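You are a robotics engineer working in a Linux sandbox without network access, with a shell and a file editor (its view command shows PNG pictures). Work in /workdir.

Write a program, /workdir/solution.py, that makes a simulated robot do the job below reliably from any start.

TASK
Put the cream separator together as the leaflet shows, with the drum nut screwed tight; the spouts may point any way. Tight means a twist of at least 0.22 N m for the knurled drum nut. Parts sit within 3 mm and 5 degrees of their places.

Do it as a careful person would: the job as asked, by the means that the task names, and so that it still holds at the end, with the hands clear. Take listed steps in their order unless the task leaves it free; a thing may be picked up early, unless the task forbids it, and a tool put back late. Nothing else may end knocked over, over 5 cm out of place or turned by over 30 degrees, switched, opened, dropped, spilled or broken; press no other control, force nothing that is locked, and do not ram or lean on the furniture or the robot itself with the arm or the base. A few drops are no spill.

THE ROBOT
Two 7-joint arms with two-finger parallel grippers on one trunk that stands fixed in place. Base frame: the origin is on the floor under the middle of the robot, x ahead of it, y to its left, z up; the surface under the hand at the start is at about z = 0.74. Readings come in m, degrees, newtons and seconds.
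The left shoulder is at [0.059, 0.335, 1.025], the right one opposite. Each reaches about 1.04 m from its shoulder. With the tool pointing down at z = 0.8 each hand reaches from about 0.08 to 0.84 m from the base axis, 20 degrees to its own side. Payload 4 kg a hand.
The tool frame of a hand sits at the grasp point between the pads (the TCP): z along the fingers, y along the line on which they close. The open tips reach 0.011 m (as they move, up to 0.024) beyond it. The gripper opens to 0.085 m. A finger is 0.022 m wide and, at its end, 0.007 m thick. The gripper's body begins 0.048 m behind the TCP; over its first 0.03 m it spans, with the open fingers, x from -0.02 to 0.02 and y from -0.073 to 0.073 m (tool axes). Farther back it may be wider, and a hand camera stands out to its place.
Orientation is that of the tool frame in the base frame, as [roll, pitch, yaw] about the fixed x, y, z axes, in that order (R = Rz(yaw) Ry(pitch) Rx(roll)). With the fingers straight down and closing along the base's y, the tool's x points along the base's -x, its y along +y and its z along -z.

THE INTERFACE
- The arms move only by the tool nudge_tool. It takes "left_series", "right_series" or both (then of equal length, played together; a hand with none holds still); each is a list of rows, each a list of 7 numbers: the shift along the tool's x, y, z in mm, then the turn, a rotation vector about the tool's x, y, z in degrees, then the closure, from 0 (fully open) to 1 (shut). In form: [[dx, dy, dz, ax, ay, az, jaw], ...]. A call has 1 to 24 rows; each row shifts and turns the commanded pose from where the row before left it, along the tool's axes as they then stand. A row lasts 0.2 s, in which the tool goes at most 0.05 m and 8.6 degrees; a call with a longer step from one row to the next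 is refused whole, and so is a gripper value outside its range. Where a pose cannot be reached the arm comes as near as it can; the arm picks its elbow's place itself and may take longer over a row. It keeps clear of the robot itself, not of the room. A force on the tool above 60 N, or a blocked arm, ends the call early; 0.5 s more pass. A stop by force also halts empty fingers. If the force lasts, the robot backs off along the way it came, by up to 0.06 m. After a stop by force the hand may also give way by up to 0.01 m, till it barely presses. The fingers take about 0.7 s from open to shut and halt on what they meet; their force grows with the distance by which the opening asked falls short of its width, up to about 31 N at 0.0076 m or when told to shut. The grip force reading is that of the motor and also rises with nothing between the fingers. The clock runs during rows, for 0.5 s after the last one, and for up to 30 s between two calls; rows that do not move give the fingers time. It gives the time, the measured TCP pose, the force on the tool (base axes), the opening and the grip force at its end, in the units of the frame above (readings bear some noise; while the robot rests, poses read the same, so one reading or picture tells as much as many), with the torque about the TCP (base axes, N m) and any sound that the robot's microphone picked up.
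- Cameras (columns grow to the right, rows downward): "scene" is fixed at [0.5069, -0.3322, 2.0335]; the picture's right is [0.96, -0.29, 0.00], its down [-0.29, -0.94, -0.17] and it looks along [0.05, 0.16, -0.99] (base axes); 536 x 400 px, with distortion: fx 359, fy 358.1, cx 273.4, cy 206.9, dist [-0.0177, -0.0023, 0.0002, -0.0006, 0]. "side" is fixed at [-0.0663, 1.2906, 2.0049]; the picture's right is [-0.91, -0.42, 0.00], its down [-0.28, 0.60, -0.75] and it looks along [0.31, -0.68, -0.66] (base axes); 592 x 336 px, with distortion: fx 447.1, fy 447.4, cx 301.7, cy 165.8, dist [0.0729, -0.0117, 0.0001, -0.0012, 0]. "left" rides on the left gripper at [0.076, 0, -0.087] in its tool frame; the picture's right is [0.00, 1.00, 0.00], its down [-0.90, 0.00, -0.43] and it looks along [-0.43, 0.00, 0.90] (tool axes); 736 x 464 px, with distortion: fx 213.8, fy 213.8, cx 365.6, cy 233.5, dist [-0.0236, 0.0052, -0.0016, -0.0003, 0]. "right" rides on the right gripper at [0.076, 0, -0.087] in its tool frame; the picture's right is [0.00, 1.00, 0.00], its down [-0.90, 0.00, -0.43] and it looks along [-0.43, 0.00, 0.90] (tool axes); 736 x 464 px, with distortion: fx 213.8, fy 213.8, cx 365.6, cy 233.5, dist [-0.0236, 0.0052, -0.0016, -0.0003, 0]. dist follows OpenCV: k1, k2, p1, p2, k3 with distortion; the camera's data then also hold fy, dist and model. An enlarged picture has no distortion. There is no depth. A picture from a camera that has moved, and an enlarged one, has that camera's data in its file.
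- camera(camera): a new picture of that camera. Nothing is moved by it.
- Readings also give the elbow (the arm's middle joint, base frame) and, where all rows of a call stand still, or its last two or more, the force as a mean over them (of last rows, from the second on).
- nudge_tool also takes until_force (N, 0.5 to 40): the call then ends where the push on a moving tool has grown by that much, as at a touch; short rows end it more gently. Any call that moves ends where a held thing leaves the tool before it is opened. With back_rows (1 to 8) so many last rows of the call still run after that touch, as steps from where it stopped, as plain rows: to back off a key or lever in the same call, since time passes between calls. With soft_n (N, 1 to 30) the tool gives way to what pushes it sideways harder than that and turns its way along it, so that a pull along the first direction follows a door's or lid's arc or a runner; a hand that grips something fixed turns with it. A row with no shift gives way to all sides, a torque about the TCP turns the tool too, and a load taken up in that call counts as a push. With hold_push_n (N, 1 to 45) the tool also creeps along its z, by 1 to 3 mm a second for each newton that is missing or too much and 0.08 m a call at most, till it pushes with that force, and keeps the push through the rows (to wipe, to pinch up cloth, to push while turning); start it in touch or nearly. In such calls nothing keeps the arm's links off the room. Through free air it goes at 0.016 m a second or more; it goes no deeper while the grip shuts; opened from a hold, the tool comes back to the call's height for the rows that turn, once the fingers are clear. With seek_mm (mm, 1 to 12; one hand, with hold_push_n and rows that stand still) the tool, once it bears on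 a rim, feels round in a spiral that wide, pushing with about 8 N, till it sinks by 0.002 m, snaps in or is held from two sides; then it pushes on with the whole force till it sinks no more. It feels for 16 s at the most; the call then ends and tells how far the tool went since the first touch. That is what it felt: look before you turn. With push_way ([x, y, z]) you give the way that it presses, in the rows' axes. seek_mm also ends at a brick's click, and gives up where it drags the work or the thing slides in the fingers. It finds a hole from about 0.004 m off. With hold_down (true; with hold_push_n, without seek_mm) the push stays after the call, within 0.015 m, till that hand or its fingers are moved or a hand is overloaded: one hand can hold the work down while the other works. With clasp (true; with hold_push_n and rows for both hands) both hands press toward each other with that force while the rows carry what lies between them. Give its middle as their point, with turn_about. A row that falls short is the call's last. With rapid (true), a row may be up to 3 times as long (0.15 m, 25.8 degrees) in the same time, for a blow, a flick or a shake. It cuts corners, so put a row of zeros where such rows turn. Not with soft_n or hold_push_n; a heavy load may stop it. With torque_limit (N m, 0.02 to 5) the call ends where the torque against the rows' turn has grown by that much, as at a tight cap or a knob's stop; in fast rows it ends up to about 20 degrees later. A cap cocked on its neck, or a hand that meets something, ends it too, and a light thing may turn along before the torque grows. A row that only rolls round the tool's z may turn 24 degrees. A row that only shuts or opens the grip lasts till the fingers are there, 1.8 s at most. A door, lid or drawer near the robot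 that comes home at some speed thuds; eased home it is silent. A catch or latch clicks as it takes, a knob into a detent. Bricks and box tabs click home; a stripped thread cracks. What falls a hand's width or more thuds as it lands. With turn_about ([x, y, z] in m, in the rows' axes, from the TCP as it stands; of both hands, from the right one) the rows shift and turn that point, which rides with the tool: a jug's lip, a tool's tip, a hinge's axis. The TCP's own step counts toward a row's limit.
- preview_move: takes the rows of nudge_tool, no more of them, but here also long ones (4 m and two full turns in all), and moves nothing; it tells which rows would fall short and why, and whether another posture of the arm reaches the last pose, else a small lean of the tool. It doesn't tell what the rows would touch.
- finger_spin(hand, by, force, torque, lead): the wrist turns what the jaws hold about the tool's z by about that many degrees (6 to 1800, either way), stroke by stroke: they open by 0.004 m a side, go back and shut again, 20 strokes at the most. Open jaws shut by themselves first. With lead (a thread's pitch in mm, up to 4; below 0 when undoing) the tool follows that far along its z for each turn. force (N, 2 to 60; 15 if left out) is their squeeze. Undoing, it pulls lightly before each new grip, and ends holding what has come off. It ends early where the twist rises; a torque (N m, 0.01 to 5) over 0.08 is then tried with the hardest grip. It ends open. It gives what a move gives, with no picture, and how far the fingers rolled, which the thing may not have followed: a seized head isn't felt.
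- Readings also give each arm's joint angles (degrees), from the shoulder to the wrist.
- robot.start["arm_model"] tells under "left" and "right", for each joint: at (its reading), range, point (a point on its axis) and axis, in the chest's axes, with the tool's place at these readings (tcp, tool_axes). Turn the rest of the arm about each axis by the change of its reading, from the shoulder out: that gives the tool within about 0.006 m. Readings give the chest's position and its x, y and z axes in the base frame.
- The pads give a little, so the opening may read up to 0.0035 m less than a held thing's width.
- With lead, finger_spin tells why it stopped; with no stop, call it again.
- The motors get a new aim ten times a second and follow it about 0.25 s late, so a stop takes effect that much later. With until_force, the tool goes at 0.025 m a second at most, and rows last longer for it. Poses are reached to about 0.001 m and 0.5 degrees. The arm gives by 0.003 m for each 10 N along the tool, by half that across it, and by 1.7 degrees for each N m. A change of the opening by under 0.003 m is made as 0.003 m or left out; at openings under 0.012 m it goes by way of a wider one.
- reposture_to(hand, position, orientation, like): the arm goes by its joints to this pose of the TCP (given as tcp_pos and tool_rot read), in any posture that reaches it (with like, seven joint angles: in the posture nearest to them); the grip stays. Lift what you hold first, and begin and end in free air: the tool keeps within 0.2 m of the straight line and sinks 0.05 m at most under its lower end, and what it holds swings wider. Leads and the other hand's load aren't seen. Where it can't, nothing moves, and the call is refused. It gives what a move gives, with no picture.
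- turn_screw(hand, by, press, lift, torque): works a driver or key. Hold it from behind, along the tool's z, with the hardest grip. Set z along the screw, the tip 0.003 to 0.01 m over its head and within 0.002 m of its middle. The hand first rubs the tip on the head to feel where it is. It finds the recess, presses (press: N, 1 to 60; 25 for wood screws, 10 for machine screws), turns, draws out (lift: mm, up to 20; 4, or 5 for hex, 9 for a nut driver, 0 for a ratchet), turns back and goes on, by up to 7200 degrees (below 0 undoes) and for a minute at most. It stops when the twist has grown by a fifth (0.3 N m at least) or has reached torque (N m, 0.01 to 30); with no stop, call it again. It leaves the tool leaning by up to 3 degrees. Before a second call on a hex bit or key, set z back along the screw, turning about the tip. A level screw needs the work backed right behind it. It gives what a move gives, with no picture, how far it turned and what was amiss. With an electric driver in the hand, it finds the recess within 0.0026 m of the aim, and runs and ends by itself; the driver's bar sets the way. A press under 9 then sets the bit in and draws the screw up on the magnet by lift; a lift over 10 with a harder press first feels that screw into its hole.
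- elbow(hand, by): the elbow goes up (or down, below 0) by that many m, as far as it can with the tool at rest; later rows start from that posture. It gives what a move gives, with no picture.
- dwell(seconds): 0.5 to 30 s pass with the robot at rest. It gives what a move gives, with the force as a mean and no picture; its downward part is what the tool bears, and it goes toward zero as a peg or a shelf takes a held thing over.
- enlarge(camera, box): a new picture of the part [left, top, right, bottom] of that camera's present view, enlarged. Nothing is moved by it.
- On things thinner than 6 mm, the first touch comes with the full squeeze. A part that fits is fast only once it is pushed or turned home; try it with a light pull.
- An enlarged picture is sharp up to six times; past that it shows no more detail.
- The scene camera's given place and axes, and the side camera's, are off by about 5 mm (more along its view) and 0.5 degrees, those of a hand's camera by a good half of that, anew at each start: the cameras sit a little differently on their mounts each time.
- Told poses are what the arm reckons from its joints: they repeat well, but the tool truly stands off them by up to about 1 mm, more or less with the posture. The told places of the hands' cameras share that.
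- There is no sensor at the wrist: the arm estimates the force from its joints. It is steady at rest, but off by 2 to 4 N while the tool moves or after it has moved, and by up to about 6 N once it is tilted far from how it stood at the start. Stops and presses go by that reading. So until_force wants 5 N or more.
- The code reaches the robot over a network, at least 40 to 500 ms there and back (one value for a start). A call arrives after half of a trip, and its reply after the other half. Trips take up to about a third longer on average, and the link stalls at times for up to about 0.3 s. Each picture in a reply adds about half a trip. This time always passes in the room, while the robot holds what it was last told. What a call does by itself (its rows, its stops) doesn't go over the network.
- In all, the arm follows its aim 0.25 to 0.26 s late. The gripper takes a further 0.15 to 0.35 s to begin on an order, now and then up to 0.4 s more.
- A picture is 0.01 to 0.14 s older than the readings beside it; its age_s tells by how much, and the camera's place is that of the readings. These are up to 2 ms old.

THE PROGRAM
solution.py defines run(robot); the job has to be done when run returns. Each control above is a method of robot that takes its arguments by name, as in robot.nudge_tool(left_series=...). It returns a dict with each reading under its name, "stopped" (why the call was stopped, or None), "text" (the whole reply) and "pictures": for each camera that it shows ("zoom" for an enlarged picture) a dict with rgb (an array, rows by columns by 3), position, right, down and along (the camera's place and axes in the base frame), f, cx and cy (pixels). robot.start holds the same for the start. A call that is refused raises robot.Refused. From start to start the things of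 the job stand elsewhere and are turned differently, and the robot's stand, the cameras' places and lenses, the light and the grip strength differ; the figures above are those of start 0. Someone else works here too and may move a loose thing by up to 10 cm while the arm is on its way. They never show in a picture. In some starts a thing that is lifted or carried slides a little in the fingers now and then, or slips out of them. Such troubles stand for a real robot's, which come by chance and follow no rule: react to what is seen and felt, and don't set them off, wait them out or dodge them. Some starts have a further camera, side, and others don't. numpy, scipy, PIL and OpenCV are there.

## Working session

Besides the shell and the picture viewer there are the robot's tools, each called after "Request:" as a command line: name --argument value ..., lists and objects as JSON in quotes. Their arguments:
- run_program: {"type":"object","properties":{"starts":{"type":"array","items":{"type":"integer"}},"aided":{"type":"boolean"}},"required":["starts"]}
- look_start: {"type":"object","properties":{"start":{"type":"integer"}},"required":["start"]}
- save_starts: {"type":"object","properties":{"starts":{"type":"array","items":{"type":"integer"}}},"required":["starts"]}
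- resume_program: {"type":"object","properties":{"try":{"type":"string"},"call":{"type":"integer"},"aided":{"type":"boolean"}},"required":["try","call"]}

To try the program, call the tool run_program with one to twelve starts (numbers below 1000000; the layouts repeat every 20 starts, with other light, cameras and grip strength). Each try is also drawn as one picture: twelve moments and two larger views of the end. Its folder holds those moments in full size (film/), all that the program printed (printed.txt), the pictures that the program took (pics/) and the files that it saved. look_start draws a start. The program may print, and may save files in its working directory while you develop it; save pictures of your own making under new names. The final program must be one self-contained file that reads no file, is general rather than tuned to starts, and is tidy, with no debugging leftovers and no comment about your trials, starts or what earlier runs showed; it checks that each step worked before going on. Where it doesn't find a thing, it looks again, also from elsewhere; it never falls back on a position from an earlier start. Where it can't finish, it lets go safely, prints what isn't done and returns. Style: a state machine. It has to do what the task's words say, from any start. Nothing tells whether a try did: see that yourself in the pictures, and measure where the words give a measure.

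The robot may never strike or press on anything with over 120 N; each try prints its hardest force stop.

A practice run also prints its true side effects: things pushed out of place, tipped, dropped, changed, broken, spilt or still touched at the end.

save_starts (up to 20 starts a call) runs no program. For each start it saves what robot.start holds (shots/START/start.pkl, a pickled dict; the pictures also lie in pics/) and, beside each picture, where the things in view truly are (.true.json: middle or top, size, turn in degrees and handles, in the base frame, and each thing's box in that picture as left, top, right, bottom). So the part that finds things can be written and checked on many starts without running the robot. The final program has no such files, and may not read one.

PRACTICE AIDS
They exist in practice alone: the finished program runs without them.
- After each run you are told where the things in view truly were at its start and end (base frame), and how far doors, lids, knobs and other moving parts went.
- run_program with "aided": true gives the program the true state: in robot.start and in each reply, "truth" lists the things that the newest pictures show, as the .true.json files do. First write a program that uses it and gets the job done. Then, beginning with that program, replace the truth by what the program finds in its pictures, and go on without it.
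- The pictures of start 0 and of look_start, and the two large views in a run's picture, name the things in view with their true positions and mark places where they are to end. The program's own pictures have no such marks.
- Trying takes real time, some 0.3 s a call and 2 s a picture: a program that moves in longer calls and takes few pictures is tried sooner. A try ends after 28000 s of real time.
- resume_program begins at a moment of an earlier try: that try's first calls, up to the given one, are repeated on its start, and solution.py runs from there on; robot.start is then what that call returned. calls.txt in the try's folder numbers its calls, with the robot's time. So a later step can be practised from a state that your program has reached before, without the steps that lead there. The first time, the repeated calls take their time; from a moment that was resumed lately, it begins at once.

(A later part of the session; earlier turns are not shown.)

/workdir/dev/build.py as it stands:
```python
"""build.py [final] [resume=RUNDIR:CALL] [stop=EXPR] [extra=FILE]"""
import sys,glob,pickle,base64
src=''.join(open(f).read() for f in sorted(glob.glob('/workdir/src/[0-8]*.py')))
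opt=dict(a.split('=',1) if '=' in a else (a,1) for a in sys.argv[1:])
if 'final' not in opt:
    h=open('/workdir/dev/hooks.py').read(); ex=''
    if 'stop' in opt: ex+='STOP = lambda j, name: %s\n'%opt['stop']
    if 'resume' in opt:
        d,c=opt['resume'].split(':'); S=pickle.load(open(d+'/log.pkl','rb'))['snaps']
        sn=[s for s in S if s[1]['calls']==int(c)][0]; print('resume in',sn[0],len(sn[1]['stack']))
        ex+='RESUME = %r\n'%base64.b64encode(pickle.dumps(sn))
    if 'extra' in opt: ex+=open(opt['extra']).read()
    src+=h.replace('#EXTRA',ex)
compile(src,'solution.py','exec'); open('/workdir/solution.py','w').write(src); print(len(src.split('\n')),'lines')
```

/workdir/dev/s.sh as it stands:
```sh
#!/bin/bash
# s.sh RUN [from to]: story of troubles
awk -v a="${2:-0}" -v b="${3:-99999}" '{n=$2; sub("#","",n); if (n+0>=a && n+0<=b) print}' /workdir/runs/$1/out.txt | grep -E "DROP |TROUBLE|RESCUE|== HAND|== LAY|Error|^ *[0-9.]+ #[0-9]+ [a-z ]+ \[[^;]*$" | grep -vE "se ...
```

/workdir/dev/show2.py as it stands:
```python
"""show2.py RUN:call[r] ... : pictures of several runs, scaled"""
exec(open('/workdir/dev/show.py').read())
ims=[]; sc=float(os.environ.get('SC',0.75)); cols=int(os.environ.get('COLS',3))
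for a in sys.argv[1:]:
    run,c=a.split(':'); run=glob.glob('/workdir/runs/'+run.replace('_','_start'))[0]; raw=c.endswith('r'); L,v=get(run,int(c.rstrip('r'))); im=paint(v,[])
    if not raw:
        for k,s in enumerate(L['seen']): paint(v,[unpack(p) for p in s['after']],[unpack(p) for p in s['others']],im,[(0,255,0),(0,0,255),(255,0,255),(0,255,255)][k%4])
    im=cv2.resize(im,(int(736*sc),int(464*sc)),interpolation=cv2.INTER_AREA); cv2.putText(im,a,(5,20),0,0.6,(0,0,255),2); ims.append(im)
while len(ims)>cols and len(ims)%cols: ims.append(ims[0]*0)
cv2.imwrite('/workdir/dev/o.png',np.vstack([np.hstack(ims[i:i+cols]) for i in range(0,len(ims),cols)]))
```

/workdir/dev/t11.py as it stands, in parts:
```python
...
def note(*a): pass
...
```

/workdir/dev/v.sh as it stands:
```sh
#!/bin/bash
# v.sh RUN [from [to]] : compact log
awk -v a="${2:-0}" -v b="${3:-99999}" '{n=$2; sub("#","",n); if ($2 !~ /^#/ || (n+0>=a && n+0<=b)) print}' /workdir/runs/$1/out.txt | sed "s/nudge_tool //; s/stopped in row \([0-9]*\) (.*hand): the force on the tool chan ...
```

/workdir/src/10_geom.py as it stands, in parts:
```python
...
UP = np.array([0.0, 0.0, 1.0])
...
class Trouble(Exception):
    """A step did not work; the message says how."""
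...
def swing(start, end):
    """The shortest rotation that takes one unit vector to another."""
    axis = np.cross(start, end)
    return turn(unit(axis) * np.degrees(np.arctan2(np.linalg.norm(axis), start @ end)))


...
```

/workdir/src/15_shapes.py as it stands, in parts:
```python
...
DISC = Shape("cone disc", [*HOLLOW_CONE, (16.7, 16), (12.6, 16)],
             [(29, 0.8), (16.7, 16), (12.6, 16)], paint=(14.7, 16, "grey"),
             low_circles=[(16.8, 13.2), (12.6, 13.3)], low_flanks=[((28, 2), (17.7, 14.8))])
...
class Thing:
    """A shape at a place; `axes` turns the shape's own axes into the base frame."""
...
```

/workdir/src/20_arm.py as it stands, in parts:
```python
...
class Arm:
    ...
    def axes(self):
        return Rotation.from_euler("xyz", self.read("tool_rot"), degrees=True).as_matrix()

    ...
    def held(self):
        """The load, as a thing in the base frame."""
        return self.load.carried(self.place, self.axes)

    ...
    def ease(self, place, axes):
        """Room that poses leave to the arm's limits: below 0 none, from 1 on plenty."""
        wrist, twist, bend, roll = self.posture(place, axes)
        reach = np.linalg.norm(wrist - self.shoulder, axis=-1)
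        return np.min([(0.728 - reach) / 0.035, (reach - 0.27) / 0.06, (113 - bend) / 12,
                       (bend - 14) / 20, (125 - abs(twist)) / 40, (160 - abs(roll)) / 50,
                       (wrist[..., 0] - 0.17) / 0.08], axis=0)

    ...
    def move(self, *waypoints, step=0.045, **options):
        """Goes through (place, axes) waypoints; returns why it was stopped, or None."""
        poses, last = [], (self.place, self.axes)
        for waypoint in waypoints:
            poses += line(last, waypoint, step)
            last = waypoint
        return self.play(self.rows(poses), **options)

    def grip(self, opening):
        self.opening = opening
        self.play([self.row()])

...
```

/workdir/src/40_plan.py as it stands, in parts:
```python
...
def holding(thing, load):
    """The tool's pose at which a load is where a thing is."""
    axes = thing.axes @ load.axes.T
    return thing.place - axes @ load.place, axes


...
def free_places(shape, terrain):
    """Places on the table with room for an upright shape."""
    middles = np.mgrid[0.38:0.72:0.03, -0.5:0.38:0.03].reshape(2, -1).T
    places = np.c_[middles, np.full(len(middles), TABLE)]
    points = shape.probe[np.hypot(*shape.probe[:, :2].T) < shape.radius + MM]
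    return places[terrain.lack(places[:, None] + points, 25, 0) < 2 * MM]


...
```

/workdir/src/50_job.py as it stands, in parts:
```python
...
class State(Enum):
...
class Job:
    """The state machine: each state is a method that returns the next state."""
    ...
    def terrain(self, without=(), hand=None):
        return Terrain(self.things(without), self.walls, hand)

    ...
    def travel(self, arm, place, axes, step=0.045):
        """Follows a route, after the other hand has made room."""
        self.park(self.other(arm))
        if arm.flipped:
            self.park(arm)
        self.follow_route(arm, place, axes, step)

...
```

```bash
cd /workdir; cat > dev/x_flat.py <<'E'
_carry=Job.carry; _R=np.random.default_rng(1); _K=[0]
def _x(self):
    arm=self.move.arm
    if self.part.shape is not DISC: return State.END
    _K[0]+=1
    if _K[0]>LOOPS: return State.END
    places=[p for p in free_places(DISC,self.terrain()) if arm.ease(holding(Thing(DISC,p+0.03*UP,arm.held.axes),arm.load)[0],arm.axes)>0.3]
    p=places[_R.integers(len(places))]; pl,ax=holding(Thing(DISC,p+0.025*UP,swing(arm.held.axes[:,2],UP)@arm.held.axes),arm.load)
    self.travel(arm,pl,ax); arm.grip(0.07); note("DROP disc",p*1000); self.setbacks=0
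    raise Trouble("dropped")
Job.carry=_x; LOOPS=10
E
python3 dev/build.py resume=runs/034_start85:256 extra=dev/x_flat.py
```

```text
resume in CHOOSE 10
2342 lines
```

Request:
resume_program --try "034_start85" --call 256

```text
start 85: the program ran to its end; ended at 2200 s after 620 calls; force stops 0; side effects: none; picture: runs/042_start85/film.png
truly, at the start (base frame, m): separator motor base middle [0.65, -0.274, 0.796], turned 88.0 degrees; drum base middle [0.323, -0.083, 0.787], turned -68.0 degrees; brass distributor middle [0.417, -0.194, 0.768], turned 69.0 degrees; cone disc middle [0.301, 0.254, 0.771], turned -98.0 degrees; cone disc middle [0.289, 0.167, 0.771], turned -98.0 degrees; cone disc middle [0.277, 0.079, 0.771], turned -98.0 degrees; cone disc middle [0.388, 0.241, 0.771], turned -98.0 degrees; cone disc middle [0.376, 0.154, 0.771], turned -98.0 degrees; cone disc middle [0.364, 0.067, 0.771], turned -98.0 degrees; cone disc middle [0.476, 0.229, 0.771], turned -98.0 degrees; cone disc middle [0.463, 0.142, 0.771], turned -98.0 degrees; blue parting cone middle [0.451, 0.055, 0.776], turned -98.0 degrees; drum hood middle [0.402, -0.321, 0.774], turned 116.0 degrees; white skim spout middle [0.281, -0.646, 0.756], turned 13.0 degrees; yellow cream spout middle [0.499, -0.472, 0.756], turned 87.0 degrees; float chamber middle [0.516, -0.649, 0.774], turned 16.0 degrees
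truly, at the end (base frame, m): separator motor base middle [0.65, -0.274, 0.796], turned 88.0 degrees; drum base middle [0.65, -0.274, 0.876], turned -92.0 degrees; brass distributor middle [0.65, -0.275, 0.869], turned -117.0 degrees; cone disc middle [0.477, 0.228, 0.774], turned -169.0 degrees; cone disc middle [0.65, -0.275, 0.872], turned -142.0 degrees; cone disc middle [0.651, -0.275, 0.864], turned -109.0 degrees; cone disc middle [0.65, -0.275, 0.875], turned -106.0 degrees; cone disc middle [0.651, -0.275, 0.86], turned -111.0 degrees; cone disc middle [0.65, -0.276, 0.852], turned -105.0 degrees; cone disc middle [0.65, -0.275, 0.868], turned -115.0 degrees; cone disc middle [0.65, -0.275, 0.856], turned -130.0 degrees; blue parting cone middle [0.451, 0.055, 0.776], turned -99.0 degrees; drum hood middle [0.402, -0.321, 0.774], turned 116.0 degrees; white skim spout middle [0.281, -0.646, 0.756], turned 13.0 degrees; yellow cream spout middle [0.499, -0.472, 0.756], turned 87.0 degrees; float chamber middle [0.516, -0.649, 0.774], turned 16.0 degrees
Not put together: cone disc, parting cone, drum hood, drum nut, skim spout, cream spout, float chamber, float, bowl, tap. Last trouble: the cone disc is not to be found.
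stack 10 ['#280 dropped', '#312 dropped', '#344 dropped', '#376 dropped', '#409 dropped', '#444 dropped', '#456 the fingers met something on their way to the cone disc', '#476 the cone disc is not where it was', '#495 dropped', '#527 dropped', '#553 the cone disc is not where it was', '#606 the cone disc is not to be found', '#635 dropped', '#661 the cone disc is not where it was', '#713 the cone disc is not to be found', '#765 the cone disc is not to be found', '#823 the cone disc is not to be found']
```

```bash
cd /workdir; bash dev/s.sh 042_start85 | cut -c1-90 | head -50; bash dev/v.sh 042_start85 452 458 | cut -c1-150;  bash dev/v.sh 042_start85 652 661 | cut -c1-150; SC=0.6 python3 dev/show2.py 042_85:476r 042_85:553r 042_85:661r
```

```text
#256 == TAKE 10 cone disc at [346 -76 740] tilt 0 right cost 2 lean -0 take 35 w9 h15 RESC
#267 == LAY 10 right cost 1 spot [475 228 763. ] 
#280 DROP disc [590. 40. 740.]
#287 tap [516 226 753] t93
#287 == TAKE 10 cone disc at [589 38 740] tilt 0 right cost 2 lean 0 take 70 w9 h15 RESCUE
#299 == LAY 10 right cost 1 spot [475 228 763. ] 
#312 DROP disc [620. -50. 740.]
#319 cone disc [618 -49 740]
#319 == TAKE 10 cone disc at [618 -49 740] tilt 0 right cost 2 lean -0 take -10 w9 h15 RES
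#330 == LAY 10 right cost 1 spot [475 228 763. ] 
#344 DROP disc [650. -110. 740.]
#351 cone disc [647 -111 740]
#351 == TAKE 10 cone disc at [647 -111 740] tilt 0 right cost 2 lean 0 take 60 w9 h15 RESC
#362 == LAY 10 right cost 1 spot [475 228 763. ] 
#376 DROP disc [710. -440. 740.]
#383 cone disc [678 -395 740]
#383 == TAKE 10 cone disc at [678 -394 740] tilt 0 right cost 2 lean 0 take -45 w9 h15 RES
#394 == LAY 10 right cost 1 spot [475 228 763. ] 
#409 DROP disc [380. 340. 740.]
#418 cone disc [380 339 741]
#418 == TAKE 10 cone disc at [380 339 740 ] tilt 0 left cost 2 lean 0 take -5 w9 h15 RESCU
#428 == LAY 10 left cost 1 spot [463 141 763. ] 
#444 DROP disc [410. -170. 740.]
#451 cone disc [408 -170 740]
#451 == TAKE 10 cone disc at [407 -169 740] tilt 0 right cost 2 lean -0 take 15 w9 h15 RES
#456 TROUBLE 2 the fingers met something on their way to the cone disc
#458 == TAKE 10 cone disc at [408 -170 740] tilt 0 right cost 2 lean -0 take 35 w9 h15 RES
#469 == LAY 10 right cost 1 spot [475 228 763. ] 
#476 TROUBLE 4 the cone disc is not where it was
#484 cone disc [474 228 766] t12
#495 DROP disc [650. -50. 740.]
#502 cone disc [648 -46 740]
#502 == TAKE 10 cone disc at [647 -46 740] tilt 0 right cost 2 lean -0 take 60 w9 h15 RESC
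#513 == LAY 10 right cost 1 spot [475 228 763. ] 
#527 DROP disc [710. -440. 740.]
#534 cone disc [710 -439 740]
#534 == TAKE 10 cone disc at [709 -438 740] tilt 0 right cost 2 lean -0 take -10 w9 h15 RE
#544 == LAY 10 right cost 1 spot [475 228 763. ] 
#553 TROUBLE 3 the cone disc is not where it was
#606 TROUBLE 6 the cone disc is not to be found
#624 cone disc [473 228 765] t20
#635 DROP disc [470. -230. 740.]
#642 cone disc [469 -227 740]
#642 == TAKE 10 cone disc at [469 -226 740] tilt 0 right cost 2 lean 0 take 30 w9 h15 RESC
#653 == LAY 10 right cost 1 spot [475 228 763. ] 
#661 TROUBLE 3 the cone disc is not where it was
#713 TROUBLE 6 the cone disc is not to be found
#765 TROUBLE 9 the cone disc is not to be found
#823 TROUBLE 12 the cone disc is not to be found
 898.4 #452 . r n=20 p=[406.8 -164.3 802.3] f=[-1.5 0.6 1.1] w=17.3 j=[-4 37 -13 118 -32 34 36] 
 898.4 #453 see cone disc 1 sup 0.94 n 85 [0.38 -0.67 0.07 0. 0. 0.]
 901.9 #454 . r n=14 U8 p=[408.5 -169.9 786.4] f=[-0.4 -0.1 1.9] w=17.3 j=[-5 39 -13 118 -33 31 38] 
 901.9 #455 see cone disc 1 sup 0.93 n 81 [0.4 -0.03 -0.37 0. 0. 0.]
 904.2 #456 . r n=9 U8 p=[409.4 -168.8 780.8] f=[-0.3 -0.4 2.2] w=17.3 j=[-5 40 -14 118 -32 30 38] TOUCH8
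 904.2 #456 == RECOVER 10 
 904.2 #456 TROUBLE 2 the fingers met something on their way to the cone disc
 905.0 #457 . r n=1 p=[408.4 -169.5 781.] f=[0.1 0.1 1.5] w=17.3 j=[-5 40 -14 118 -32 30 38] 
 906.2 #458 . r n=3 p=[412.4 -181.1 808.2] f=[0.3 0.3 -1.6] w=17.3 j=[-6 36 -12 117 -31 36 37] 
 906.2 #458 == CHOOSE 10 
 906.2 #458 == TAKE 10 cone disc at [408.34 -170.47 740.43] tilt 0 right cost 2.19 lean -0 take 35 w9 h15 RESCUE
1399.9 #652 . r n=3 p=[471.1 -229.8 804.1] f=[-0.7 1. -1.8] w=8.0 j=[40 37 13 114 33 33 -29] 
1399.9 #653 see cone disc 1 sup 0.89 n 39 [0.13 0.21 -0.61 0.55 -1.45 -0.51]
1399.9 #653 == LAY 10 right cost 1.2 spot [475.59 228.84 763.] tool z [0.65 0.03 -0.76]
1406.1 #654 . r n=24 p=[479.6 192.4 854.1] f=[-1.3 -1.2 -0.1] w=8.0 j=[68 51 3 78 48 47 -12] 
1407.1 #655 . r n=2 p=[478.2 229.2 861.] f=[-0.2 1.1 1.6] w=8.0 j=[70 53 3 72 49 48 -10] 
1407.1 #656 see cone disc 1 sup 0.82 n 36 [0.08 0.08 -0.15 0.09 -0.02 0.01]
1407.1 #656 see peg 1 sup 0.53 n 26 [-1.29 0.26 0.02 0. 0. 0.]
1411.1 #657 . r n=10 U8 p=[476.8 229.2 806.8] f=[-2.1 0.1 3.] w=8.0 j=[72 58 6 74 51 44 -17] 
1412.1 #658 . r n=1 p=[477.3 229. 809.] f=[-0.3 0.8 3.] w=16.5 j=[72 58 6 74 51 44 -17] 
1413.1 #659 . r n=2 p=[453.3 227.9 833.4] f=[-1.9 0.9 1.4] w=17.3 j=[73 54 5 76 50 46 -17] 
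1413.1 #659 == CHOOSE 10 
1413.1 #659 == TAKE 10 cone disc at [475.59 228.84 763.] tilt 0 right cost 0.86 lean 10 take 40 w57 h0 put 0
1416.9 #660 . r n=11 p=[475.2 227.2 821.7] f=[-1.1 -1.4 0.7] w=73.2 j=[50 58 -11 55 14 58 -22] 
1416.9 #661 see cone disc 1 sup 0.41 n 46 [2.56 -0.4 -0.14 0. 0. 0.]
1416.9 #661 == RECOVER 10 
1416.9 #661 TROUBLE 3 the cone disc is not where it was
```

View /workdir/dev/o.png

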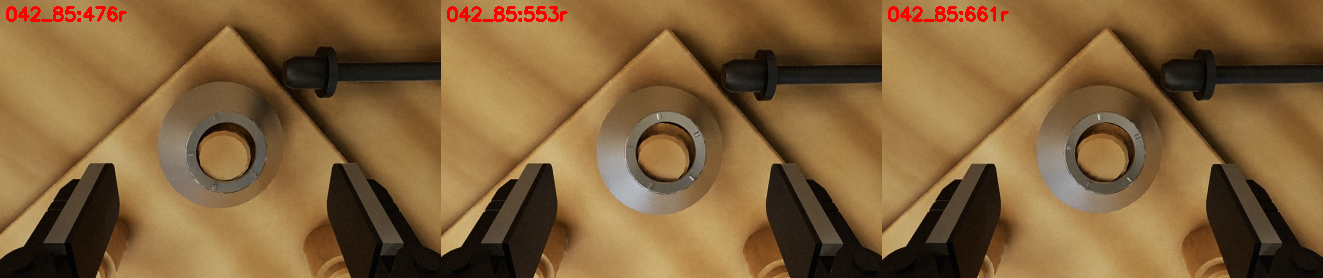

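```bash
cd /workdir; cat src/35_find.py; cat dev/t21.py
```

```text
FIELD = np.array([[0.15, -0.85], [1.15, 0.65]])
# Lowest and highest tint of each paint, counted from that of the table's wood.
PAINTS = {"red": ((0.5, -9), (9, 9)), "orange": ((0.25, -9), (0.95, 0.1)),
          "yellow": ((-0.35, -9), (0.25, -0.2)), "brass": ((-0.4, -9), (0.6, -0.07)),
          "wood": ((-0.2, -0.2), (0.2, 0.25)), "grey": ((-0.65, 0.15), (0.0, 0.9)),
          "blue": ((-9, 0.7), (-0.55, 9))}


class Plan:
    """A view redrawn as a map of the plane at a height; rows run along x and columns along y."""
    CELL = 1.5 * MM

    def __init__(self, view, height=TABLE):
        self.view, self.height, self.eye = view, height, view.camera()[0]
        rays = view.rays(np.array([[0, 0], [1, 0], [0, 1], [1, 1]]) * view.rgb.shape[1::-1])
        ends = self.eye[:2] + rays[:, :2] * (self.eye[2] - height) / np.maximum(-rays[:, 2:], 0.3)
        self.corner = np.maximum(ends.min(axis=0), FIELD[0] - 0.1)
        size = np.maximum((np.minimum(ends.max(axis=0), FIELD[1] + 0.1) - self.corner) / self.CELL, 9)
        pixels = view.project(self.point(np.indices(size.astype(int)).transpose(1, 2, 0)))
        self.rgb = cv2.remap(view.rgb, np.float32(pixels), None, cv2.INTER_LINEAR,
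                             borderMode=cv2.BORDER_REPLICATE)
        self.open = sample(view.open, pixels)[..., 0]
        self.field = edge_field(self.rgb)[1] * self.open[..., None]

    def point(self, cells):
        flat = self.corner + cells * self.CELL
        return np.concatenate([flat, np.full_like(flat[..., :1], self.height)], axis=-1)

    def peaks(self, score, least, apart):
        size = int(apart / self.CELL) | 1
        top = (score >= cv2.dilate(score, np.ones((size, size), np.uint8))) & (score > least)
        cells = np.argwhere(top)
        return cells[np.argsort(-score[top])]

    def round_things(self, shape, rise, most):
        """Likely places of a shape that stands `rise` over the plane."""
        score = np.zeros(self.open.shape, np.float32)
        nadir = (self.eye[:2] - self.corner) / self.CELL
        for radius, height in shape.circles:
            scale = 1 / (1 - (rise + height) / (self.eye[2] - self.height))
            cells = radius * scale / self.CELL
            row, column = np.indices((2 * int(cells + 3) + 1,) * 2) - int(cells + 3)
            band = np.exp(-(np.hypot(row, column) - cells) ** 2 / 1.5)
            kernel = doubled(unit(np.dstack([column, row]))) * (band / band.sum())[..., None]
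            match = sum(cv2.filter2D(self.field[..., k], -1, kernel[..., k],
                                     borderType=cv2.BORDER_CONSTANT) for k in range(2))
            warp = np.c_[np.eye(2) * scale, nadir[::-1] * (1 - scale)]
            score += cv2.warpAffine(cv2.dilate(match, np.ones((3, 3), np.uint8)), warp,
                                    match.shape[::-1], flags=cv2.INTER_LINEAR | cv2.WARP_INVERSE_MAP)
        score = cv2.GaussianBlur(score / len(shape.circles), (0, 0), 1.0)
        return [self.point(cell) + rise * UP for cell in self.peaks(score, 0.17, 0.03)[:most]]

    def stencil(self, image, inside, outside, headings, least):
        """Scores, places and headings at which an image is high inside a pattern and low outside."""
        half = int(abs(np.vstack([inside, outside])).max() * 1.45 / self.CELL) + 2
        image, scores = np.float32(np.where(self.open, image, 0.5)), []
        for heading in headings:
            kernel = np.zeros((2 * half + 1,) * 2, np.float32)
            for points, weight in ((inside, 1.0), (outside, -1.0)):
                cells = np.round(points @ turn(heading * UP)[:2, :2].T / self.CELL).astype(int) + half
                np.add.at(kernel, tuple(cells.T), weight / len(points))
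            scores.append(cv2.filter2D(image, -1, kernel) * self.open)
        best, which = np.max(scores, axis=0), np.argmax(scores, axis=0)
        return [(best[tuple(cell)], self.point(cell), headings[which[tuple(cell)]])
                for cell in self.peaks(best, least, 0.1)[:3]]


def patch(x0, x1, y0, y1):
    """Points all over a rectangle that is given in mm."""
    return np.mgrid[x0:x1 + 0.1:1.5, y0:y1 + 0.1:1.5].reshape(2, -1).T * MM


def tint(rgb):
    """Redness and blueness of colours, whatever their brightness."""
    light = np.log(np.float32(rgb) + 8)
    return light[..., ::2] - light[..., 1:2]


def off_paint(view, thing):
    """How far a thing's colour in a view is from its paint; a glaring face tells less."""
    radius, height, name = thing.shape.paint
    points = thing.to_base(ring(radius * MM, height * MM, 24)[0] if thing.tilt < 45 else thing.shape.probe)
    points = points[view.shows(points, [thing])]
    if len(points) < 4:
        return 1.0
    colour = view.colour(points)
    shade = tint(colour) - view.arm.wood
    return np.linalg.norm(shade - np.clip(shade, *PAINTS[name])) * (0.3 if colour.max() > 250 else 1)


def merit(sighting):
    return sighting.count * (sighting.support - 0.6)


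def sight_round_things(plan, shape, rises, others=()):
    """All sightings in a plan of an upright shape that stands at one of some heights."""
    sightings = []
    for rise in rises:
        for place in plan.round_things(shape, rise, 12 if shape is DISC else 3):
            if np.all((place[:2] > FIELD[0]) & (place[:2] < FIELD[1])):
                seen = Sighting(plan.view, [Thing(shape, place)], others, spread(1.5, 1.5, 2))
                whole = len(shape.edges(seen.thing.to_own(plan.eye))[0])
                seen.support -= off_paint(plan.view, seen.thing)
                if seen.support > 0.68 and seen.count > 0.4 * whole:
                    seen.height = place[2]
                    sightings.append(seen)
    return sightings


def aspects(shape):
    """The ways a shape can look from above: its axes, and points and directions of its edges."""
    turns, edges = [], []
    for tilt in range(0, 181, 18):
        own = Thing(shape, -shape.height / 2 * turn([0, tilt, 0])[:, 2], turn([0, tilt, 0]))
        points, directions = shape.edges(own.to_own(0.3 * UP))
        shown = np.flatnonzero(~hidden(own.to_base(points), 0.3 * UP, [own]))
        shown = shown[np.linspace(0, len(shown) - 1, 64).astype(int)]
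        for spin in np.linspace(0, 360, int(24 * np.sin(np.radians(tilt))) + 1, endpoint=False):
            turns.append(turn(spin * UP) @ own.axes)
            edges.append([points[shown] - shape.height / 2 * UP, directions[shown]] @ turns[-1].T)
    return np.array(turns), *np.swapaxes(edges, 0, 1)


def likely_poses(view, shape, terrain):
    """Poses, however turned, in which a shape on the terrain best fits a view's edges; best first.

    The picture is searched tile by tile, since a shape looks nearly the same all over a tile.
    """
    tile, margin, eye = 24, 100, view.camera()[0]
    stride = max(2.5 * MM * view.focal / (eye[2] - TABLE), 2.5)
    angles = np.arange(8) * np.pi / 4
    matches = np.maximum(view.field @ np.float32([np.cos(angles), np.sin(angles)]), 0) ** 2
    matches = cv2.GaussianBlur(cv2.dilate(matches, np.ones((int(stride) | 1,) * 2, np.uint8)), (0, 0), stride / 2)
    cells = (np.array(view.open.shape) / stride).astype(int)
    matches = np.pad(matches[np.ix_(*[np.int32(np.arange(n) * stride) for n in cells])].transpose(2, 0, 1),
                     ((0, 0), (margin, margin), (margin, margin)))
    windows = np.lib.stride_tricks.sliding_window_view(matches, (tile, tile), axis=(1, 2))
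    turns, points, directions = aspects(shape)
    found = []
    for row, column, rise in product(*[range(0, n, tile) for n in cells], (0, 0.035, 0.075, 0.12, 0.17)):
        pixel = (np.array([column, row]) + tile / 2) * stride
        ray = view.rays(pixel)
        frame = swing(UP, -ray)
        upward = (frame @ turns)[:, 2, 2:]
        heights = TABLE + rise + (shape.outline[:, 0] * np.sqrt(1.0001 - upward ** 2)
                                  - (shape.outline[:, 1] - shape.height / 2) * upward).max(axis=1)
        middles = eye + ray * ((eye[2] - heights) / max(-ray[2], 0.2))[:, None]
        if eye[2] - heights.max() < 0.07 or terrain.lack(middles[:1], 50, 0) + heights[0] < TABLE + rise - 0.02:
            continue
        starts = middles[:, None] + points @ frame.T
        normals = doubled(view.normals(starts, starts + 0.2 * MM * directions @ frame.T))
        bins = np.int32(np.round(np.arctan2(normals[..., 1], normals[..., 0]) * 4 / np.pi)) % 8
        corners = np.int32(np.round(view.project(starts)[..., ::-1] / stride)) + margin - tile // 2
        corners = np.clip(corners, 0, np.array(windows.shape[1:3]) - 1)
        # Edges of a rare direction count more, or every long straight edge would fit a side view.
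        weights = 1 / (abs(normals @ normals.transpose(0, 2, 1) + 1) ** 4).sum(axis=-1, dtype=np.float32)
        scores = windows[bins, corners[..., 0], corners[..., 1]].reshape(*bins.shape, -1)
        scores = ((weights / weights.sum(axis=1, keepdims=True))[:, None] @ scores)[:, 0]
        for number in np.argsort(-scores.max(axis=1))[:5]:
            ray = view.rays((np.array([column, row]) + divmod(scores[number].argmax(), tile)[::-1]) * stride)
            middle = eye + ray * (eye[2] - heights[number]) / max(-ray[2], 0.2)
            axes = swing(UP, -ray) @ turns[number]
            found.append((scores[number].max(), Thing(shape, middle - shape.height / 2 * axes[:, 2], axes)))
    rays = np.zeros((0, 3))
    for _, thing in sorted(found, key=lambda pair: -pair[0]):
        ray = unit(thing.middle - eye)
        if (np.linalg.norm(rays - ray, axis=1) < 0.04).sum() < 4 and terrain.buries(thing) < 0.5:
            rays = np.vstack([rays, ray])
            yield thing


def at_rest(thing, eye):
    """The thing on the table in the nearest of its resting poses, on the same line of sight."""
    tilt = min(thing.shape.resting_tilts(), key=lambda tilt: abs(tilt - thing.tilt))
    axis = turn(heading_of(thing.axes[:, 2]) * UP) @ turn([0, tilt, 0]) @ UP
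    thing, ray = thing.turned(swing(thing.axes[:, 2], axis)), thing.middle - eye
    return Thing(thing.shape, thing.place + ray * (TABLE - thing.lowest) / ray[2], thing.axes)


def sight_resting(view, thing, others, doubt):
    """A sighting of a thing that rests on a level top."""
    lying = thing.shape is TAP or 1 < thing.tilt < 179
    return Sighting(view, [thing], others, spread(doubt, doubt, 0.5, about_z=doubt * lying), thing.middle)


def sight_anyhow(view, shape, others, terrain):
    """Sightings of a shape that may lie in any way among known things; best first."""
    others = [thing for thing in others if len(thing.shape.circles)]
    view, eye, sightings = view.without(others), view.camera()[0], []
    upright = [Thing(shape, place) for place in Plan(view).round_things(shape, 0.0, 3)]
    for thing in upright + list(islice(likely_poses(view, shape, terrain), 32)):
        frame = swing(UP, unit(eye - thing.middle))
        near = [other for other in others if apart(other, thing) < 0.2]
        rough = Sighting(view, [thing], near, spread(2, 2, 12, 8, 8, 6), thing.middle, frame)
        if rough.support < 0.4:
            continue
        propped = Sighting(view, rough.things, near, spread(1, 1, 5, 3, 3, 2), rough.thing.middle, frame)
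        propped.support -= 0.06
        for seen in (propped, sight_resting(view, at_rest(rough.thing, eye), near, 2)):
            points = seen.thing.to_base(shape.probe)
            floating = seen is propped and (terrain.lack(points * [1, 1, 0], 6, 0) < TABLE + 4 * MM
                                            or terrain.lack(points, 6, 0) < -0.015)
            seen.support -= off_paint(view, seen.thing) / 2
            if seen.support > 0.55 and seen.weakest > 0.45 and seen.count > 40 and not (
                    floating or terrain.buries(seen.thing) > 0.25 or seen.thing.lowest < TABLE - 0.01):
                sightings.append(seen)
    return sorted(sightings, key=merit, reverse=True)


def right_way_round(view, thing):
    """Settles which face of a nut or a float is up: the nut's bore is chamfered at its foot."""
    facing = unit(thing.to_own(view.camera()[0]) - thing.shape.height / 2 * UP)[2]
    if thing.shape is NUT and abs(facing) > 0.55:
        rings = np.array([ring(radius * MM, NUT.height * (facing > 0), 24)[0] for radius in (9.2, 11.5)])
        inner, outer = np.log(np.float32(sample(view.rgb, view.project(thing.to_base(rings)))).sum(-1) + 20)
        wrong = (np.median(abs(inner - outer)) > 0.25) == (facing > 0)
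    else:
        wrong = thing.shape is FLOAT and thing.tilt > 90
    return thing.flipped() if wrong else thing


def lying_tap(middle, heading):
    """The tap on the table, where it rests on collar and head; `heading` is from head to tip."""
    along = unit(-level(heading) - 0.055 * UP)
    across = unit(np.cross(along, UP))
    place = np.array([*middle[:2], TABLE + 9.6 * MM]) - TAP_MIDDLE * along
    return Thing(TAP, place, np.stack([np.cross(across, along), across, along], axis=1))


def sight_taps(view, others=()):
    """All sightings of the lying tap, a dark T on a lighter ground."""
    plan, sightings = Plan(view, TABLE + 10 * MM), []
    light = np.float32(plan.rgb.max(axis=-1))
    dark = np.clip(1.6 - 2 * light / (np.median(light[plan.open > 0]) + 1), 0, 1)
    inside = np.vstack([patch(-59, -45, -19, 19), patch(-43, 58, -3, 3), patch(40, 56, -6, 6)])
    outside = np.vstack([patch(-33, 30, 12, 18), patch(-33, 30, -18, -12), patch(-72, -69, -19, 19)])
    for score, middle, heading in plan.stencil(dark, inside, outside, np.arange(0, 360, 8), 0.5):
        seen = Sighting(view, [lying_tap(middle, heading)], others, spread(2, 2, about_z=3), middle)
        seen.support = (seen.support + 2 * score) / 3 + 0.05
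        if seen.support > 0.72 and seen.count > 45:
            sightings.append(seen)
    return sightings


def with_nozzle_found(view, thing):
    """A spout turned so that its nozzle lies on the strip that is least like wood."""
    tip = thing.shape.boxes[0, 1, 0] / MM
    inside = patch(70, tip - 4, -8, 8)
    outside = np.vstack([patch(74, tip, 21, 24), patch(74, tip, -24, -21)])
    turns = thing.axes @ turn(np.arange(0, 360, 3)[:, None] * UP)

    def unlike_wood(flat):
        points = thing.place + np.c_[flat, np.full(len(flat), 0.014)] @ turns.transpose(0, 2, 1)
        pixels = view.project(points)
        unlike = np.linalg.norm(tint(sample(view.rgb, pixels)) - view.arm.wood, axis=-1)
        return np.where(sample(view.open, pixels)[..., 0], np.minimum(unlike, 0.4), 0.15).mean(axis=1)

    score = unlike_wood(inside) - unlike_wood(outside)
    return Thing(thing.shape, thing.place, turns[score.argmax()]), score.max()


def wood_tint(plans):
    """The commonest warm tint in some plans."""
    tints = np.vstack([tint(plan.rgb[plan.open > 0][::5]) for plan in plans])
    counts, reds, blues = np.histogram2d(*tints.T, bins=45, range=[[0, 0.9], [-1.2, -0.3]])
    red, blue = np.unravel_index(cv2.GaussianBlur(counts, (0, 0), 1.5).argmax(), counts.shape)
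    return np.array([reds[red], blues[blue]]) + 0.01


def sight_leaflet(view):
    """The leaflet, found by the pale strip along its foot; None if the view doesn't show it."""
    plan = Plan(view)
    pale = np.clip((tint(plan.rgb) - view.arm.wood) @ [-0.5, 1.0] / 0.45, 0, 1)
    ends = np.vstack([patch(2, 14, 222, 280), patch(2, 14, -280, -222)])
    outside = np.vstack([patch(-14, -3, -205, 205), ends, ends, ends])
    for _, place, heading in plan.stencil(pale, patch(2, 14, -205, 205), outside,
                                          np.arange(-30, 31, 2), 0.62):
        return Thing(LEAFLET, place, turn(heading * UP) @ turn([0, 30, 0]))
    return None


def drying_board(cones):
    """The board with its three by three pegs, from the cones that are on it."""
    places = np.array([cone.place for cone in cones]) * [1, 1, 0]
    gaps = (places[:, None] - places).reshape(-1, 3)
    gaps = gaps[abs(np.linalg.norm(gaps, axis=1) - PEG_PITCH) < 0.005]
    axes = turn(heading_of(level(4 * heading_of(gaps)).sum(axis=0)) / 4 * UP)
    return [Thing(PEG, place + TABLE * UP, axes) for place in places]


def sort_out(sightings, spare=0):
    """Groups the sightings by thing, best first, and drops those whose room a better one takes.

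    Of each shape it keeps as many as there are, and `spare` more.
    """
    groups, kept = [], []
    for seen in sorted(sightings, key=merit, reverse=True):
        for group in groups:
            if group[0].thing.shape is seen.thing.shape and apart(group[0].thing, seen.thing) < 0.015:
                group.append(seen)
                break
        else:
            groups.append([seen])
    for group in sorted(groups, key=lambda group: -sum(map(merit, group))):
        thing, rivals = group[0].thing, [other[0].thing for other in kept]
        if sum(rival.shape is thing.shape for rival in rivals) < max(ORDER.count(thing.shape), 1) + spare and all(
                apart(thing, rival) > 0.7 * (thing.shape.radius + rival.shape.radius) for rival in rivals):
            kept.append(group)
    return kept


def calibrate(arm, groups):
    """Finds how a hand camera sits, from groups of sightings of one resting thing each."""
    groups = [[s for s in group if s.view.arm is arm] for group in groups]
    groups = [group for group in groups if group]
    views = list({id(s.view): s.view for group in groups for s in group}.values())
    doubt = np.r_[spread(3, 3, 3, 0.3, 0.3, 0.3), np.tile([0.5 * MM], 3 * len(views)),
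                  np.tile([0.02, 0.02, 0.5 * MM], len(groups))]
    normal, right = np.eye(len(doubt)), np.zeros(len(doubt))
    for number, group in enumerate(groups):
        for seen in group:
            points = seen.points + [*group[0].thing.place[:2], seen.height]

            def misses(change):
                pixels = seen.view.project(points + change[6:], change[:6])
                return seen.targets - (pixels * seen.normals).sum(-1)

            now = misses(np.zeros(9))
            slopes = np.array([(now - misses(step)) / 1e-4 for step in np.eye(9) * 1e-4])
            own = np.r_[0:6, 6 + 3 * views.index(seen.view) + np.arange(3),
                        6 + 3 * (len(views) + number) + np.arange(3)]
            slopes = np.vstack([slopes, slopes[6:]]) * doubt[own, None]
            normal[np.ix_(own, own)] += slopes @ slopes.T
            right[own] += slopes @ now
    arm.mount = (np.linalg.solve(normal, right) * doubt)[:6]
"""t21.py RUN:call:shape ... : general detection on recorded views"""
exec(open('/workdir/dev/show.py').read())
ims=[]; sc=float(os.environ.get('SC',0.55)); cols=int(os.environ.get('COLS',4))
for a in sys.argv[1:]:
    run,c,name=a.split(':'); run=glob.glob('/workdir/runs/'+run.replace('_','_start'))[0]; L,v=get(run,int(c)); shape=globals()[name]
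    d=[s for n,s in LOG[run]['snaps'] if s['calls']<=max(int(c),40)][-1]; v.arm.wood=d['arms'][HANDS.index(L['side'])][1]
    others=[unpack(p) for k in ('stack','loose','fixed') for p in d[k] if k!='loose' or (p[0]!=shape.name or (shape is DISC and p[1][2]>0.76))]
    t=time.time(); S=sight_anyhow(v,shape,others,Terrain(others,d['walls'])); t=time.time()-t
    print(a,'%.1fs'%t,len(S),' | '.join('%s low %.0f tilt %.0f %.2f/%d'%(np.round(s.thing.middle[:2]*1e3).astype(int),(s.thing.lowest-TABLE)*1e3,s.thing.tilt,s.support,s.count) for s in S[:4]))
    im=paint(v,[])
    for s,col in list(zip(S[:1],[(0,255,0)]))[::-1]: paint(v,[s.thing],[],im,col)
    im=cv2.resize(im,(int(736*sc),int(464*sc)),interpolation=cv2.INTER_AREA); cv2.putText(im,a,(5,20),0,0.5,(0,0,255),1); ims.append(im)
while len(ims)>cols and len(ims)%cols: ims.append(ims[0]*0)
cv2.imwrite('/workdir/dev/o.png',np.vstack([np.hstack(ims[i:i+cols]) for i in range(0,len(ims),cols)]))
```

```bash
cd /workdir; cat src/30_vision.py; bash dev/v.sh 042_start85 661 680 | cut -c1-120
```

```text
# ---------------------------------------------------------------- seeing

def sample(image, pixels):
    pixels = np.float32(pixels)
    flat = pixels.reshape(-1, pixels.shape[-2], 2)
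    return cv2.remap(image, flat, None, cv2.INTER_LINEAR).reshape(*pixels.shape[:-1], -1)


def edge_field(rgb):
    """Strength of the edges in a picture, and their directions as doubled angles."""
    smooth = cv2.GaussianBlur(np.float32(rgb), (0, 0), 0.9)
    dx, dy = cv2.Sobel(smooth, -1, 1, 0, scale=1 / 8), cv2.Sobel(smooth, -1, 0, 1, scale=1 / 8)
    xx, yy, xy = (dx * dx).sum(-1), (dy * dy).sum(-1), (dx * dy).sum(-1)
    power = xx + yy
    floor = 3 * np.median(power[power > 0][::7]) + 6
    scale = cv2.dilate(power, np.ones((3, 3), np.uint8)) + floor
    return np.sqrt(power), np.dstack([xx - yy, 2 * xy]) / scale[..., None]


def hidden(points, eye, things):
    """Which points have one of the things between them and an eye."""
    behind, rays = np.zeros(len(points), bool), unit(eye - points)
    for thing in things:
        size, ahead = thing.shape.size, ((thing.place - points) * rays).sum(-1)
        aside = np.linalg.norm(points + ahead[:, None] * rays - thing.place, axis=-1)
        near = np.flatnonzero(~behind & (aside < size))
        steps = np.maximum(ahead[near] - size, 1.5 * MM)[:, None] + np.arange(0, 2 * size, 1.5 * MM)
        path = thing.to_own(points[near])[:, None] + steps[..., None] * (rays[near] @ thing.axes)[:, None]
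        behind[near] = thing.shape.holds(path).any(axis=1)
    return behind


class View:
    """An enlarged picture from a hand camera, whose mount is off by the arm's `mount`."""

    def __init__(self, picture, arm, blind=None):
        self.rgb, self.arm = picture["rgb"], arm
        self.told_place = np.array(picture["position"], float)
        self.told_axes = np.array([picture[name] for name in ("right", "down", "along")], float)
        self.focal, self.centre = picture["f"], np.array([picture["cx"], picture["cy"]])
        self.strength, self.field = edge_field(self.rgb)
        self.open = np.zeros(self.rgb.shape[:2], np.uint8)
        self.open[3:-3, 3:-3] = 1
        for corners in blind or ():
            pixels = np.int32(np.clip(self.project(corners), -9000, 9000))
            cv2.fillConvexPoly(self.open, cv2.convexHull(pixels), 0)

    def camera(self, mount=None):
        mount = self.arm.mount if mount is None else mount
        return self.told_place + mount[:3] @ self.told_axes, turn(mount[3:]).T @ self.told_axes

    def project(self, points, mount=None):
        place, axes = self.camera(mount)
        seen = (points - place) @ axes.T
        return self.centre + self.focal * seen[..., :2] / np.maximum(seen[..., 2:], 0.01)

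    def shows(self, points, things=()):
        """Which points are in the picture with none of the things before them."""
        shown = sample(self.open, self.project(points))[:, 0] > 0
        shown[shown] = ~hidden(points[shown], self.camera()[0], things)
        return shown

    def rays(self, pixels):
        flat = (pixels - self.centre) / self.focal
        return unit(np.concatenate([flat, np.ones_like(flat[..., :1])], axis=-1) @ self.camera()[1])

    def edges(self, things, others):
        """Visible edge points of things, and second points a little farther along the edges."""
        starts, ends = [], []
        for thing in things:
            points, directions = thing.shape.edges(thing.to_own(self.camera()[0]))
            starts.append(thing.to_base(points))
            ends.append(thing.to_base(points + 0.2 * MM * directions))
        starts, ends = np.vstack(starts), np.vstack(ends)
        shown = self.shows(starts, [*things, *others])
        return starts[shown], ends[shown]

    def normals(self, starts, ends):
        along = unit(self.project(ends) - self.project(starts))
        return np.stack([along[..., 1], -along[..., 0]], axis=-1)

    def trace(self, points, normals):
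        """The picture's edges next to the points: how far along the normals, and how clear."""
        steps = np.arange(-3.0, 3.1, 0.5)
        pixels = self.project(points)[:, None] + steps[:, None] * normals[:, None]
        strength = sample(self.strength, pixels)[..., 0]
        clear = (sample(self.field, pixels) * doubled(normals)[:, None]).sum(-1)
        before, here, after = strength[:, :-2], strength[:, 1:-1], strength[:, 2:]
        peaks = np.where((here >= before) & (here > after), clear[:, 1:-1], 0.0)
        best = np.arange(len(points)), (peaks * np.exp(-steps[1:-1] ** 2 / 8)).argmax(axis=1)
        bend = np.minimum(before[best] - 2 * here[best] + after[best], -1e-6)
        between = np.clip(0.25 * (before[best] - after[best]) / bend, -0.5, 0.5)
        return steps[1:-1][best[1]] + between, np.maximum(peaks[best], 0.0)

    def without(self, things):
        """The view with the edges of some things wiped out."""
        view, kept = copy(self), self.open.copy()
        for thing in things:
            starts, ends = self.edges([thing], [other for other in things if apart(other, thing) < 0.2])
            if len(starts):
                strokes = self.project(np.stack([starts + k * (ends - starts) for k in (-20, 20)], axis=1))
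                cv2.polylines(kept, np.int32(np.round(strokes)), False, 0, 4)
        view.field = self.field * kept[..., None]
        return view

    def colour(self, points):
        return np.median(sample(self.rgb, self.project(points)), axis=0)


def doubled(normals):
    x, y = normals[..., 0], normals[..., 1]
    return np.stack([x * x - y * y, 2 * x * y], axis=-1)


def displaced(points, moves, pivot, frame):
    """Points after each of the moves: a shift and a turn about the pivot, in the frame's axes."""
    rotations = turn(moves[:, 3:] @ frame.T)
    return pivot + (moves[:, :3] @ frame.T)[:, None] + (points - pivot) @ rotations.transpose(0, 2, 1)


def spread(x=0.0, y=0.0, z=0.0, about_x=0.0, about_y=0.0, about_z=0.0):
    """How far a pose may be off, in mm and degrees."""
    return np.array([x * MM, y * MM, z * MM, about_x, about_y, about_z])


class Sighting:
    """Things laid onto the edges in a view by one common move.

    `things` are the moved ones; `shown` is the number of their edge points that nothing hides,
    `count` the number that the picture confirms, `support` their share, and `weakest` that
    share among the edges of the direction for which it is least.
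    """

    def __init__(self, view, things, others, doubt, pivot=None, frame=np.eye(3)):
        self.view, self.things, self.others = view, list(things), others
        self.pivot = things[0].place if pivot is None else pivot
        self.doubt, self.frame = doubt, frame
        self.support, self.weakest, self.shown, self.count, self.total = 0.0, 0.0, 0, 0, np.zeros(6)
        if self.search():
            self.settle()

    @property
    def thing(self):
        return self.things[0]

    def shift(self, move):
        rotation, self.total = turn(self.frame @ move[3:]), self.total + move
        pivot = self.pivot + self.frame @ move[:3]
        self.things = [Thing(t.shape, pivot + rotation @ (t.place - self.pivot), rotation @ t.axes)
                       for t in self.things]
        self.pivot = pivot

    def search(self):
        """Finds the pose roughly: the best of many random moves breed finer ones."""
        starts, ends = self.view.edges(self.things, self.others)
        if len(starts) < 8:
            return False
        keep = slice(None, None, len(starts) // 150 + 1)
        starts, normals = starts[keep], self.view.normals(starts, ends)[keep]
        probes = self.view.project(displaced(starts, np.diag(self.doubt), self.pivot, self.frame))
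        probes = ((probes - self.view.project(starts)) * normals).sum(-1)
        pixels = np.sqrt((probes ** 2).sum(axis=0).mean())
        random, best, scale = np.random.default_rng(0), np.zeros((1, 6)), 1.2
        while True:
            moves = np.repeat(best, 720 // len(best), axis=0)
            moves = np.vstack([best, moves + random.normal(size=moves.shape) * self.doubt * scale])
            blur = np.clip(0.22 * pixels * scale, 0.6, 6.0)
            field = sample(cv2.GaussianBlur(self.view.field, (0, 0), blur),
                           self.view.project(displaced(starts, moves, self.pivot, self.frame)))
            score = (field * doubled(normals)).sum(-1).mean(-1)
            score *= 1 - 0.01 * ((moves / (self.doubt + 1e-9)) ** 2).sum(-1)
            best = moves[np.argsort(-score)[:24]]
            if pixels * scale < 0.8:
                self.shift(best[0])
                return True
            scale *= 0.55

    def settle(self):
        """Finds the pose finely, by least squares on the nearest edges."""
        starts, ends = self.view.edges(self.things, self.others)
        if len(starts) < 8:
            return
        for width in (3.0, 2.0, 1.5, 1.5, 1.5):
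            normals = self.view.normals(starts, ends)
            gaps, clear = self.view.trace(starts, normals)
            pixels = self.view.project(starts)
            probes = displaced(starts, np.diag(self.doubt) * 0.01, self.pivot, self.frame)
            slopes = 100 * ((self.view.project(probes) - pixels) * normals).sum(-1)
            weights = clear * np.maximum(1 - (gaps / width) ** 2, 0) ** 2
            step = np.linalg.solve((slopes * weights) @ slopes.T + np.eye(6),
                                   slopes @ (weights * gaps) - self.total / (self.doubt + 1e-9))
            move = step * self.doubt
            starts, ends = (displaced(p, move[None], self.pivot, self.frame)[0] for p in (starts, ends))
            self.shift(move)
        found = (clear > 0.4) & (abs(gaps) < 1.3)
        self.support, self.shown, self.count = float(found.mean()), len(found), int(found.sum())
        weights = (normals @ level(np.arange(0.0, 180.0, 15.0))[:, :2].T) ** 4
        self.weakest = ((found @ weights + 1) / (weights.sum(axis=0) + 1)).min()
        self.points, self.normals = starts[found] - self.thing.place, normals[found]
        self.targets = ((pixels * normals).sum(-1) + gaps)[found]


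1416.9 #661 see cone disc 1 sup 0.41 n 46 [2.56 -0.4 -0.14 0. 0. 0.]
1416.9 #661 == RECOVER 10 
1416.9 #661 TROUBLE 3 the cone disc is not where it was
1418.0 #662 . r n=1 p=[475.1 227.6 822.] f=[-0.6 -1.2 1.2] w=72.7 j=[50 58 -11 55 14 58 -22] 
1419.4 #663 . r n=4 p=[474.9 227.4 852.1] f=[-0.7 0.6 -1.4] w=73.2 j=[50 56 -11 54 14 62 -21] 
1419.4 #663 == SEARCH 10 
1422.0 #664 . r n=9 p=[450.1 156.4 1022.5] f=[0.4 1.8 0.9] w=73.2 j=[45 48 -19 39 14 94 13] 
1429.0 #666 . r n=12 p=[634.6 -30.3 940.5] f=[-1. 1.1 0.3] w=73.2 j=[26 53 -5 42 4 85 -29] 
1438.2 #668 . r n=21 p=[329.9 -498.6 1128.7] f=[-1.5 1.2 0.8] w=73.2 j=[-20 0 13 91 0 89 3] 
1443.2 #669 . l n=22 p=[451.1 300.7 1022.] f=[0.5 1.1 -0.1] w=17.3 j=[20 14 20 96 -4 72 71] 
1450.5 #671 . l n=15 p=[444. 300.4 993.] f=[1.2 2.3 1.5] w=17.3 j=[28 14 30 102 -8 66 5] 
1457.7 #673 . l n=17 p=[493.7 8.8 992.1] f=[1.7 1.5 -0.8] w=17.3 j=[57 37 39 70 -22 80 -90] 
1466.9 #675 . l n=24 p=[292.9 320.8 990.9] f=[0.4 0.2 0.6] w=17.3 j=[34 -6 29 122 3 65 50] 
1468.3 #676 . l n=4 p=[275.3 373.1 990.8] f=[2.4 -0.6 -0.1] w=17.3 j=[36 -13 39 126 9 64 69] 
1475.7 #678 . l n=21 p=[224.5 80.4 991.5] f=[2.2 1.7 0.6] w=17.3 j=[50 3 -7 114 0 63 -57] 
1482.5 #680 . l n=17 p=[691.3 242. 991.5] f=[0.8 1.5 0.2] w=17.3 j=[12 50 16 39 -12 92 -53] 
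```

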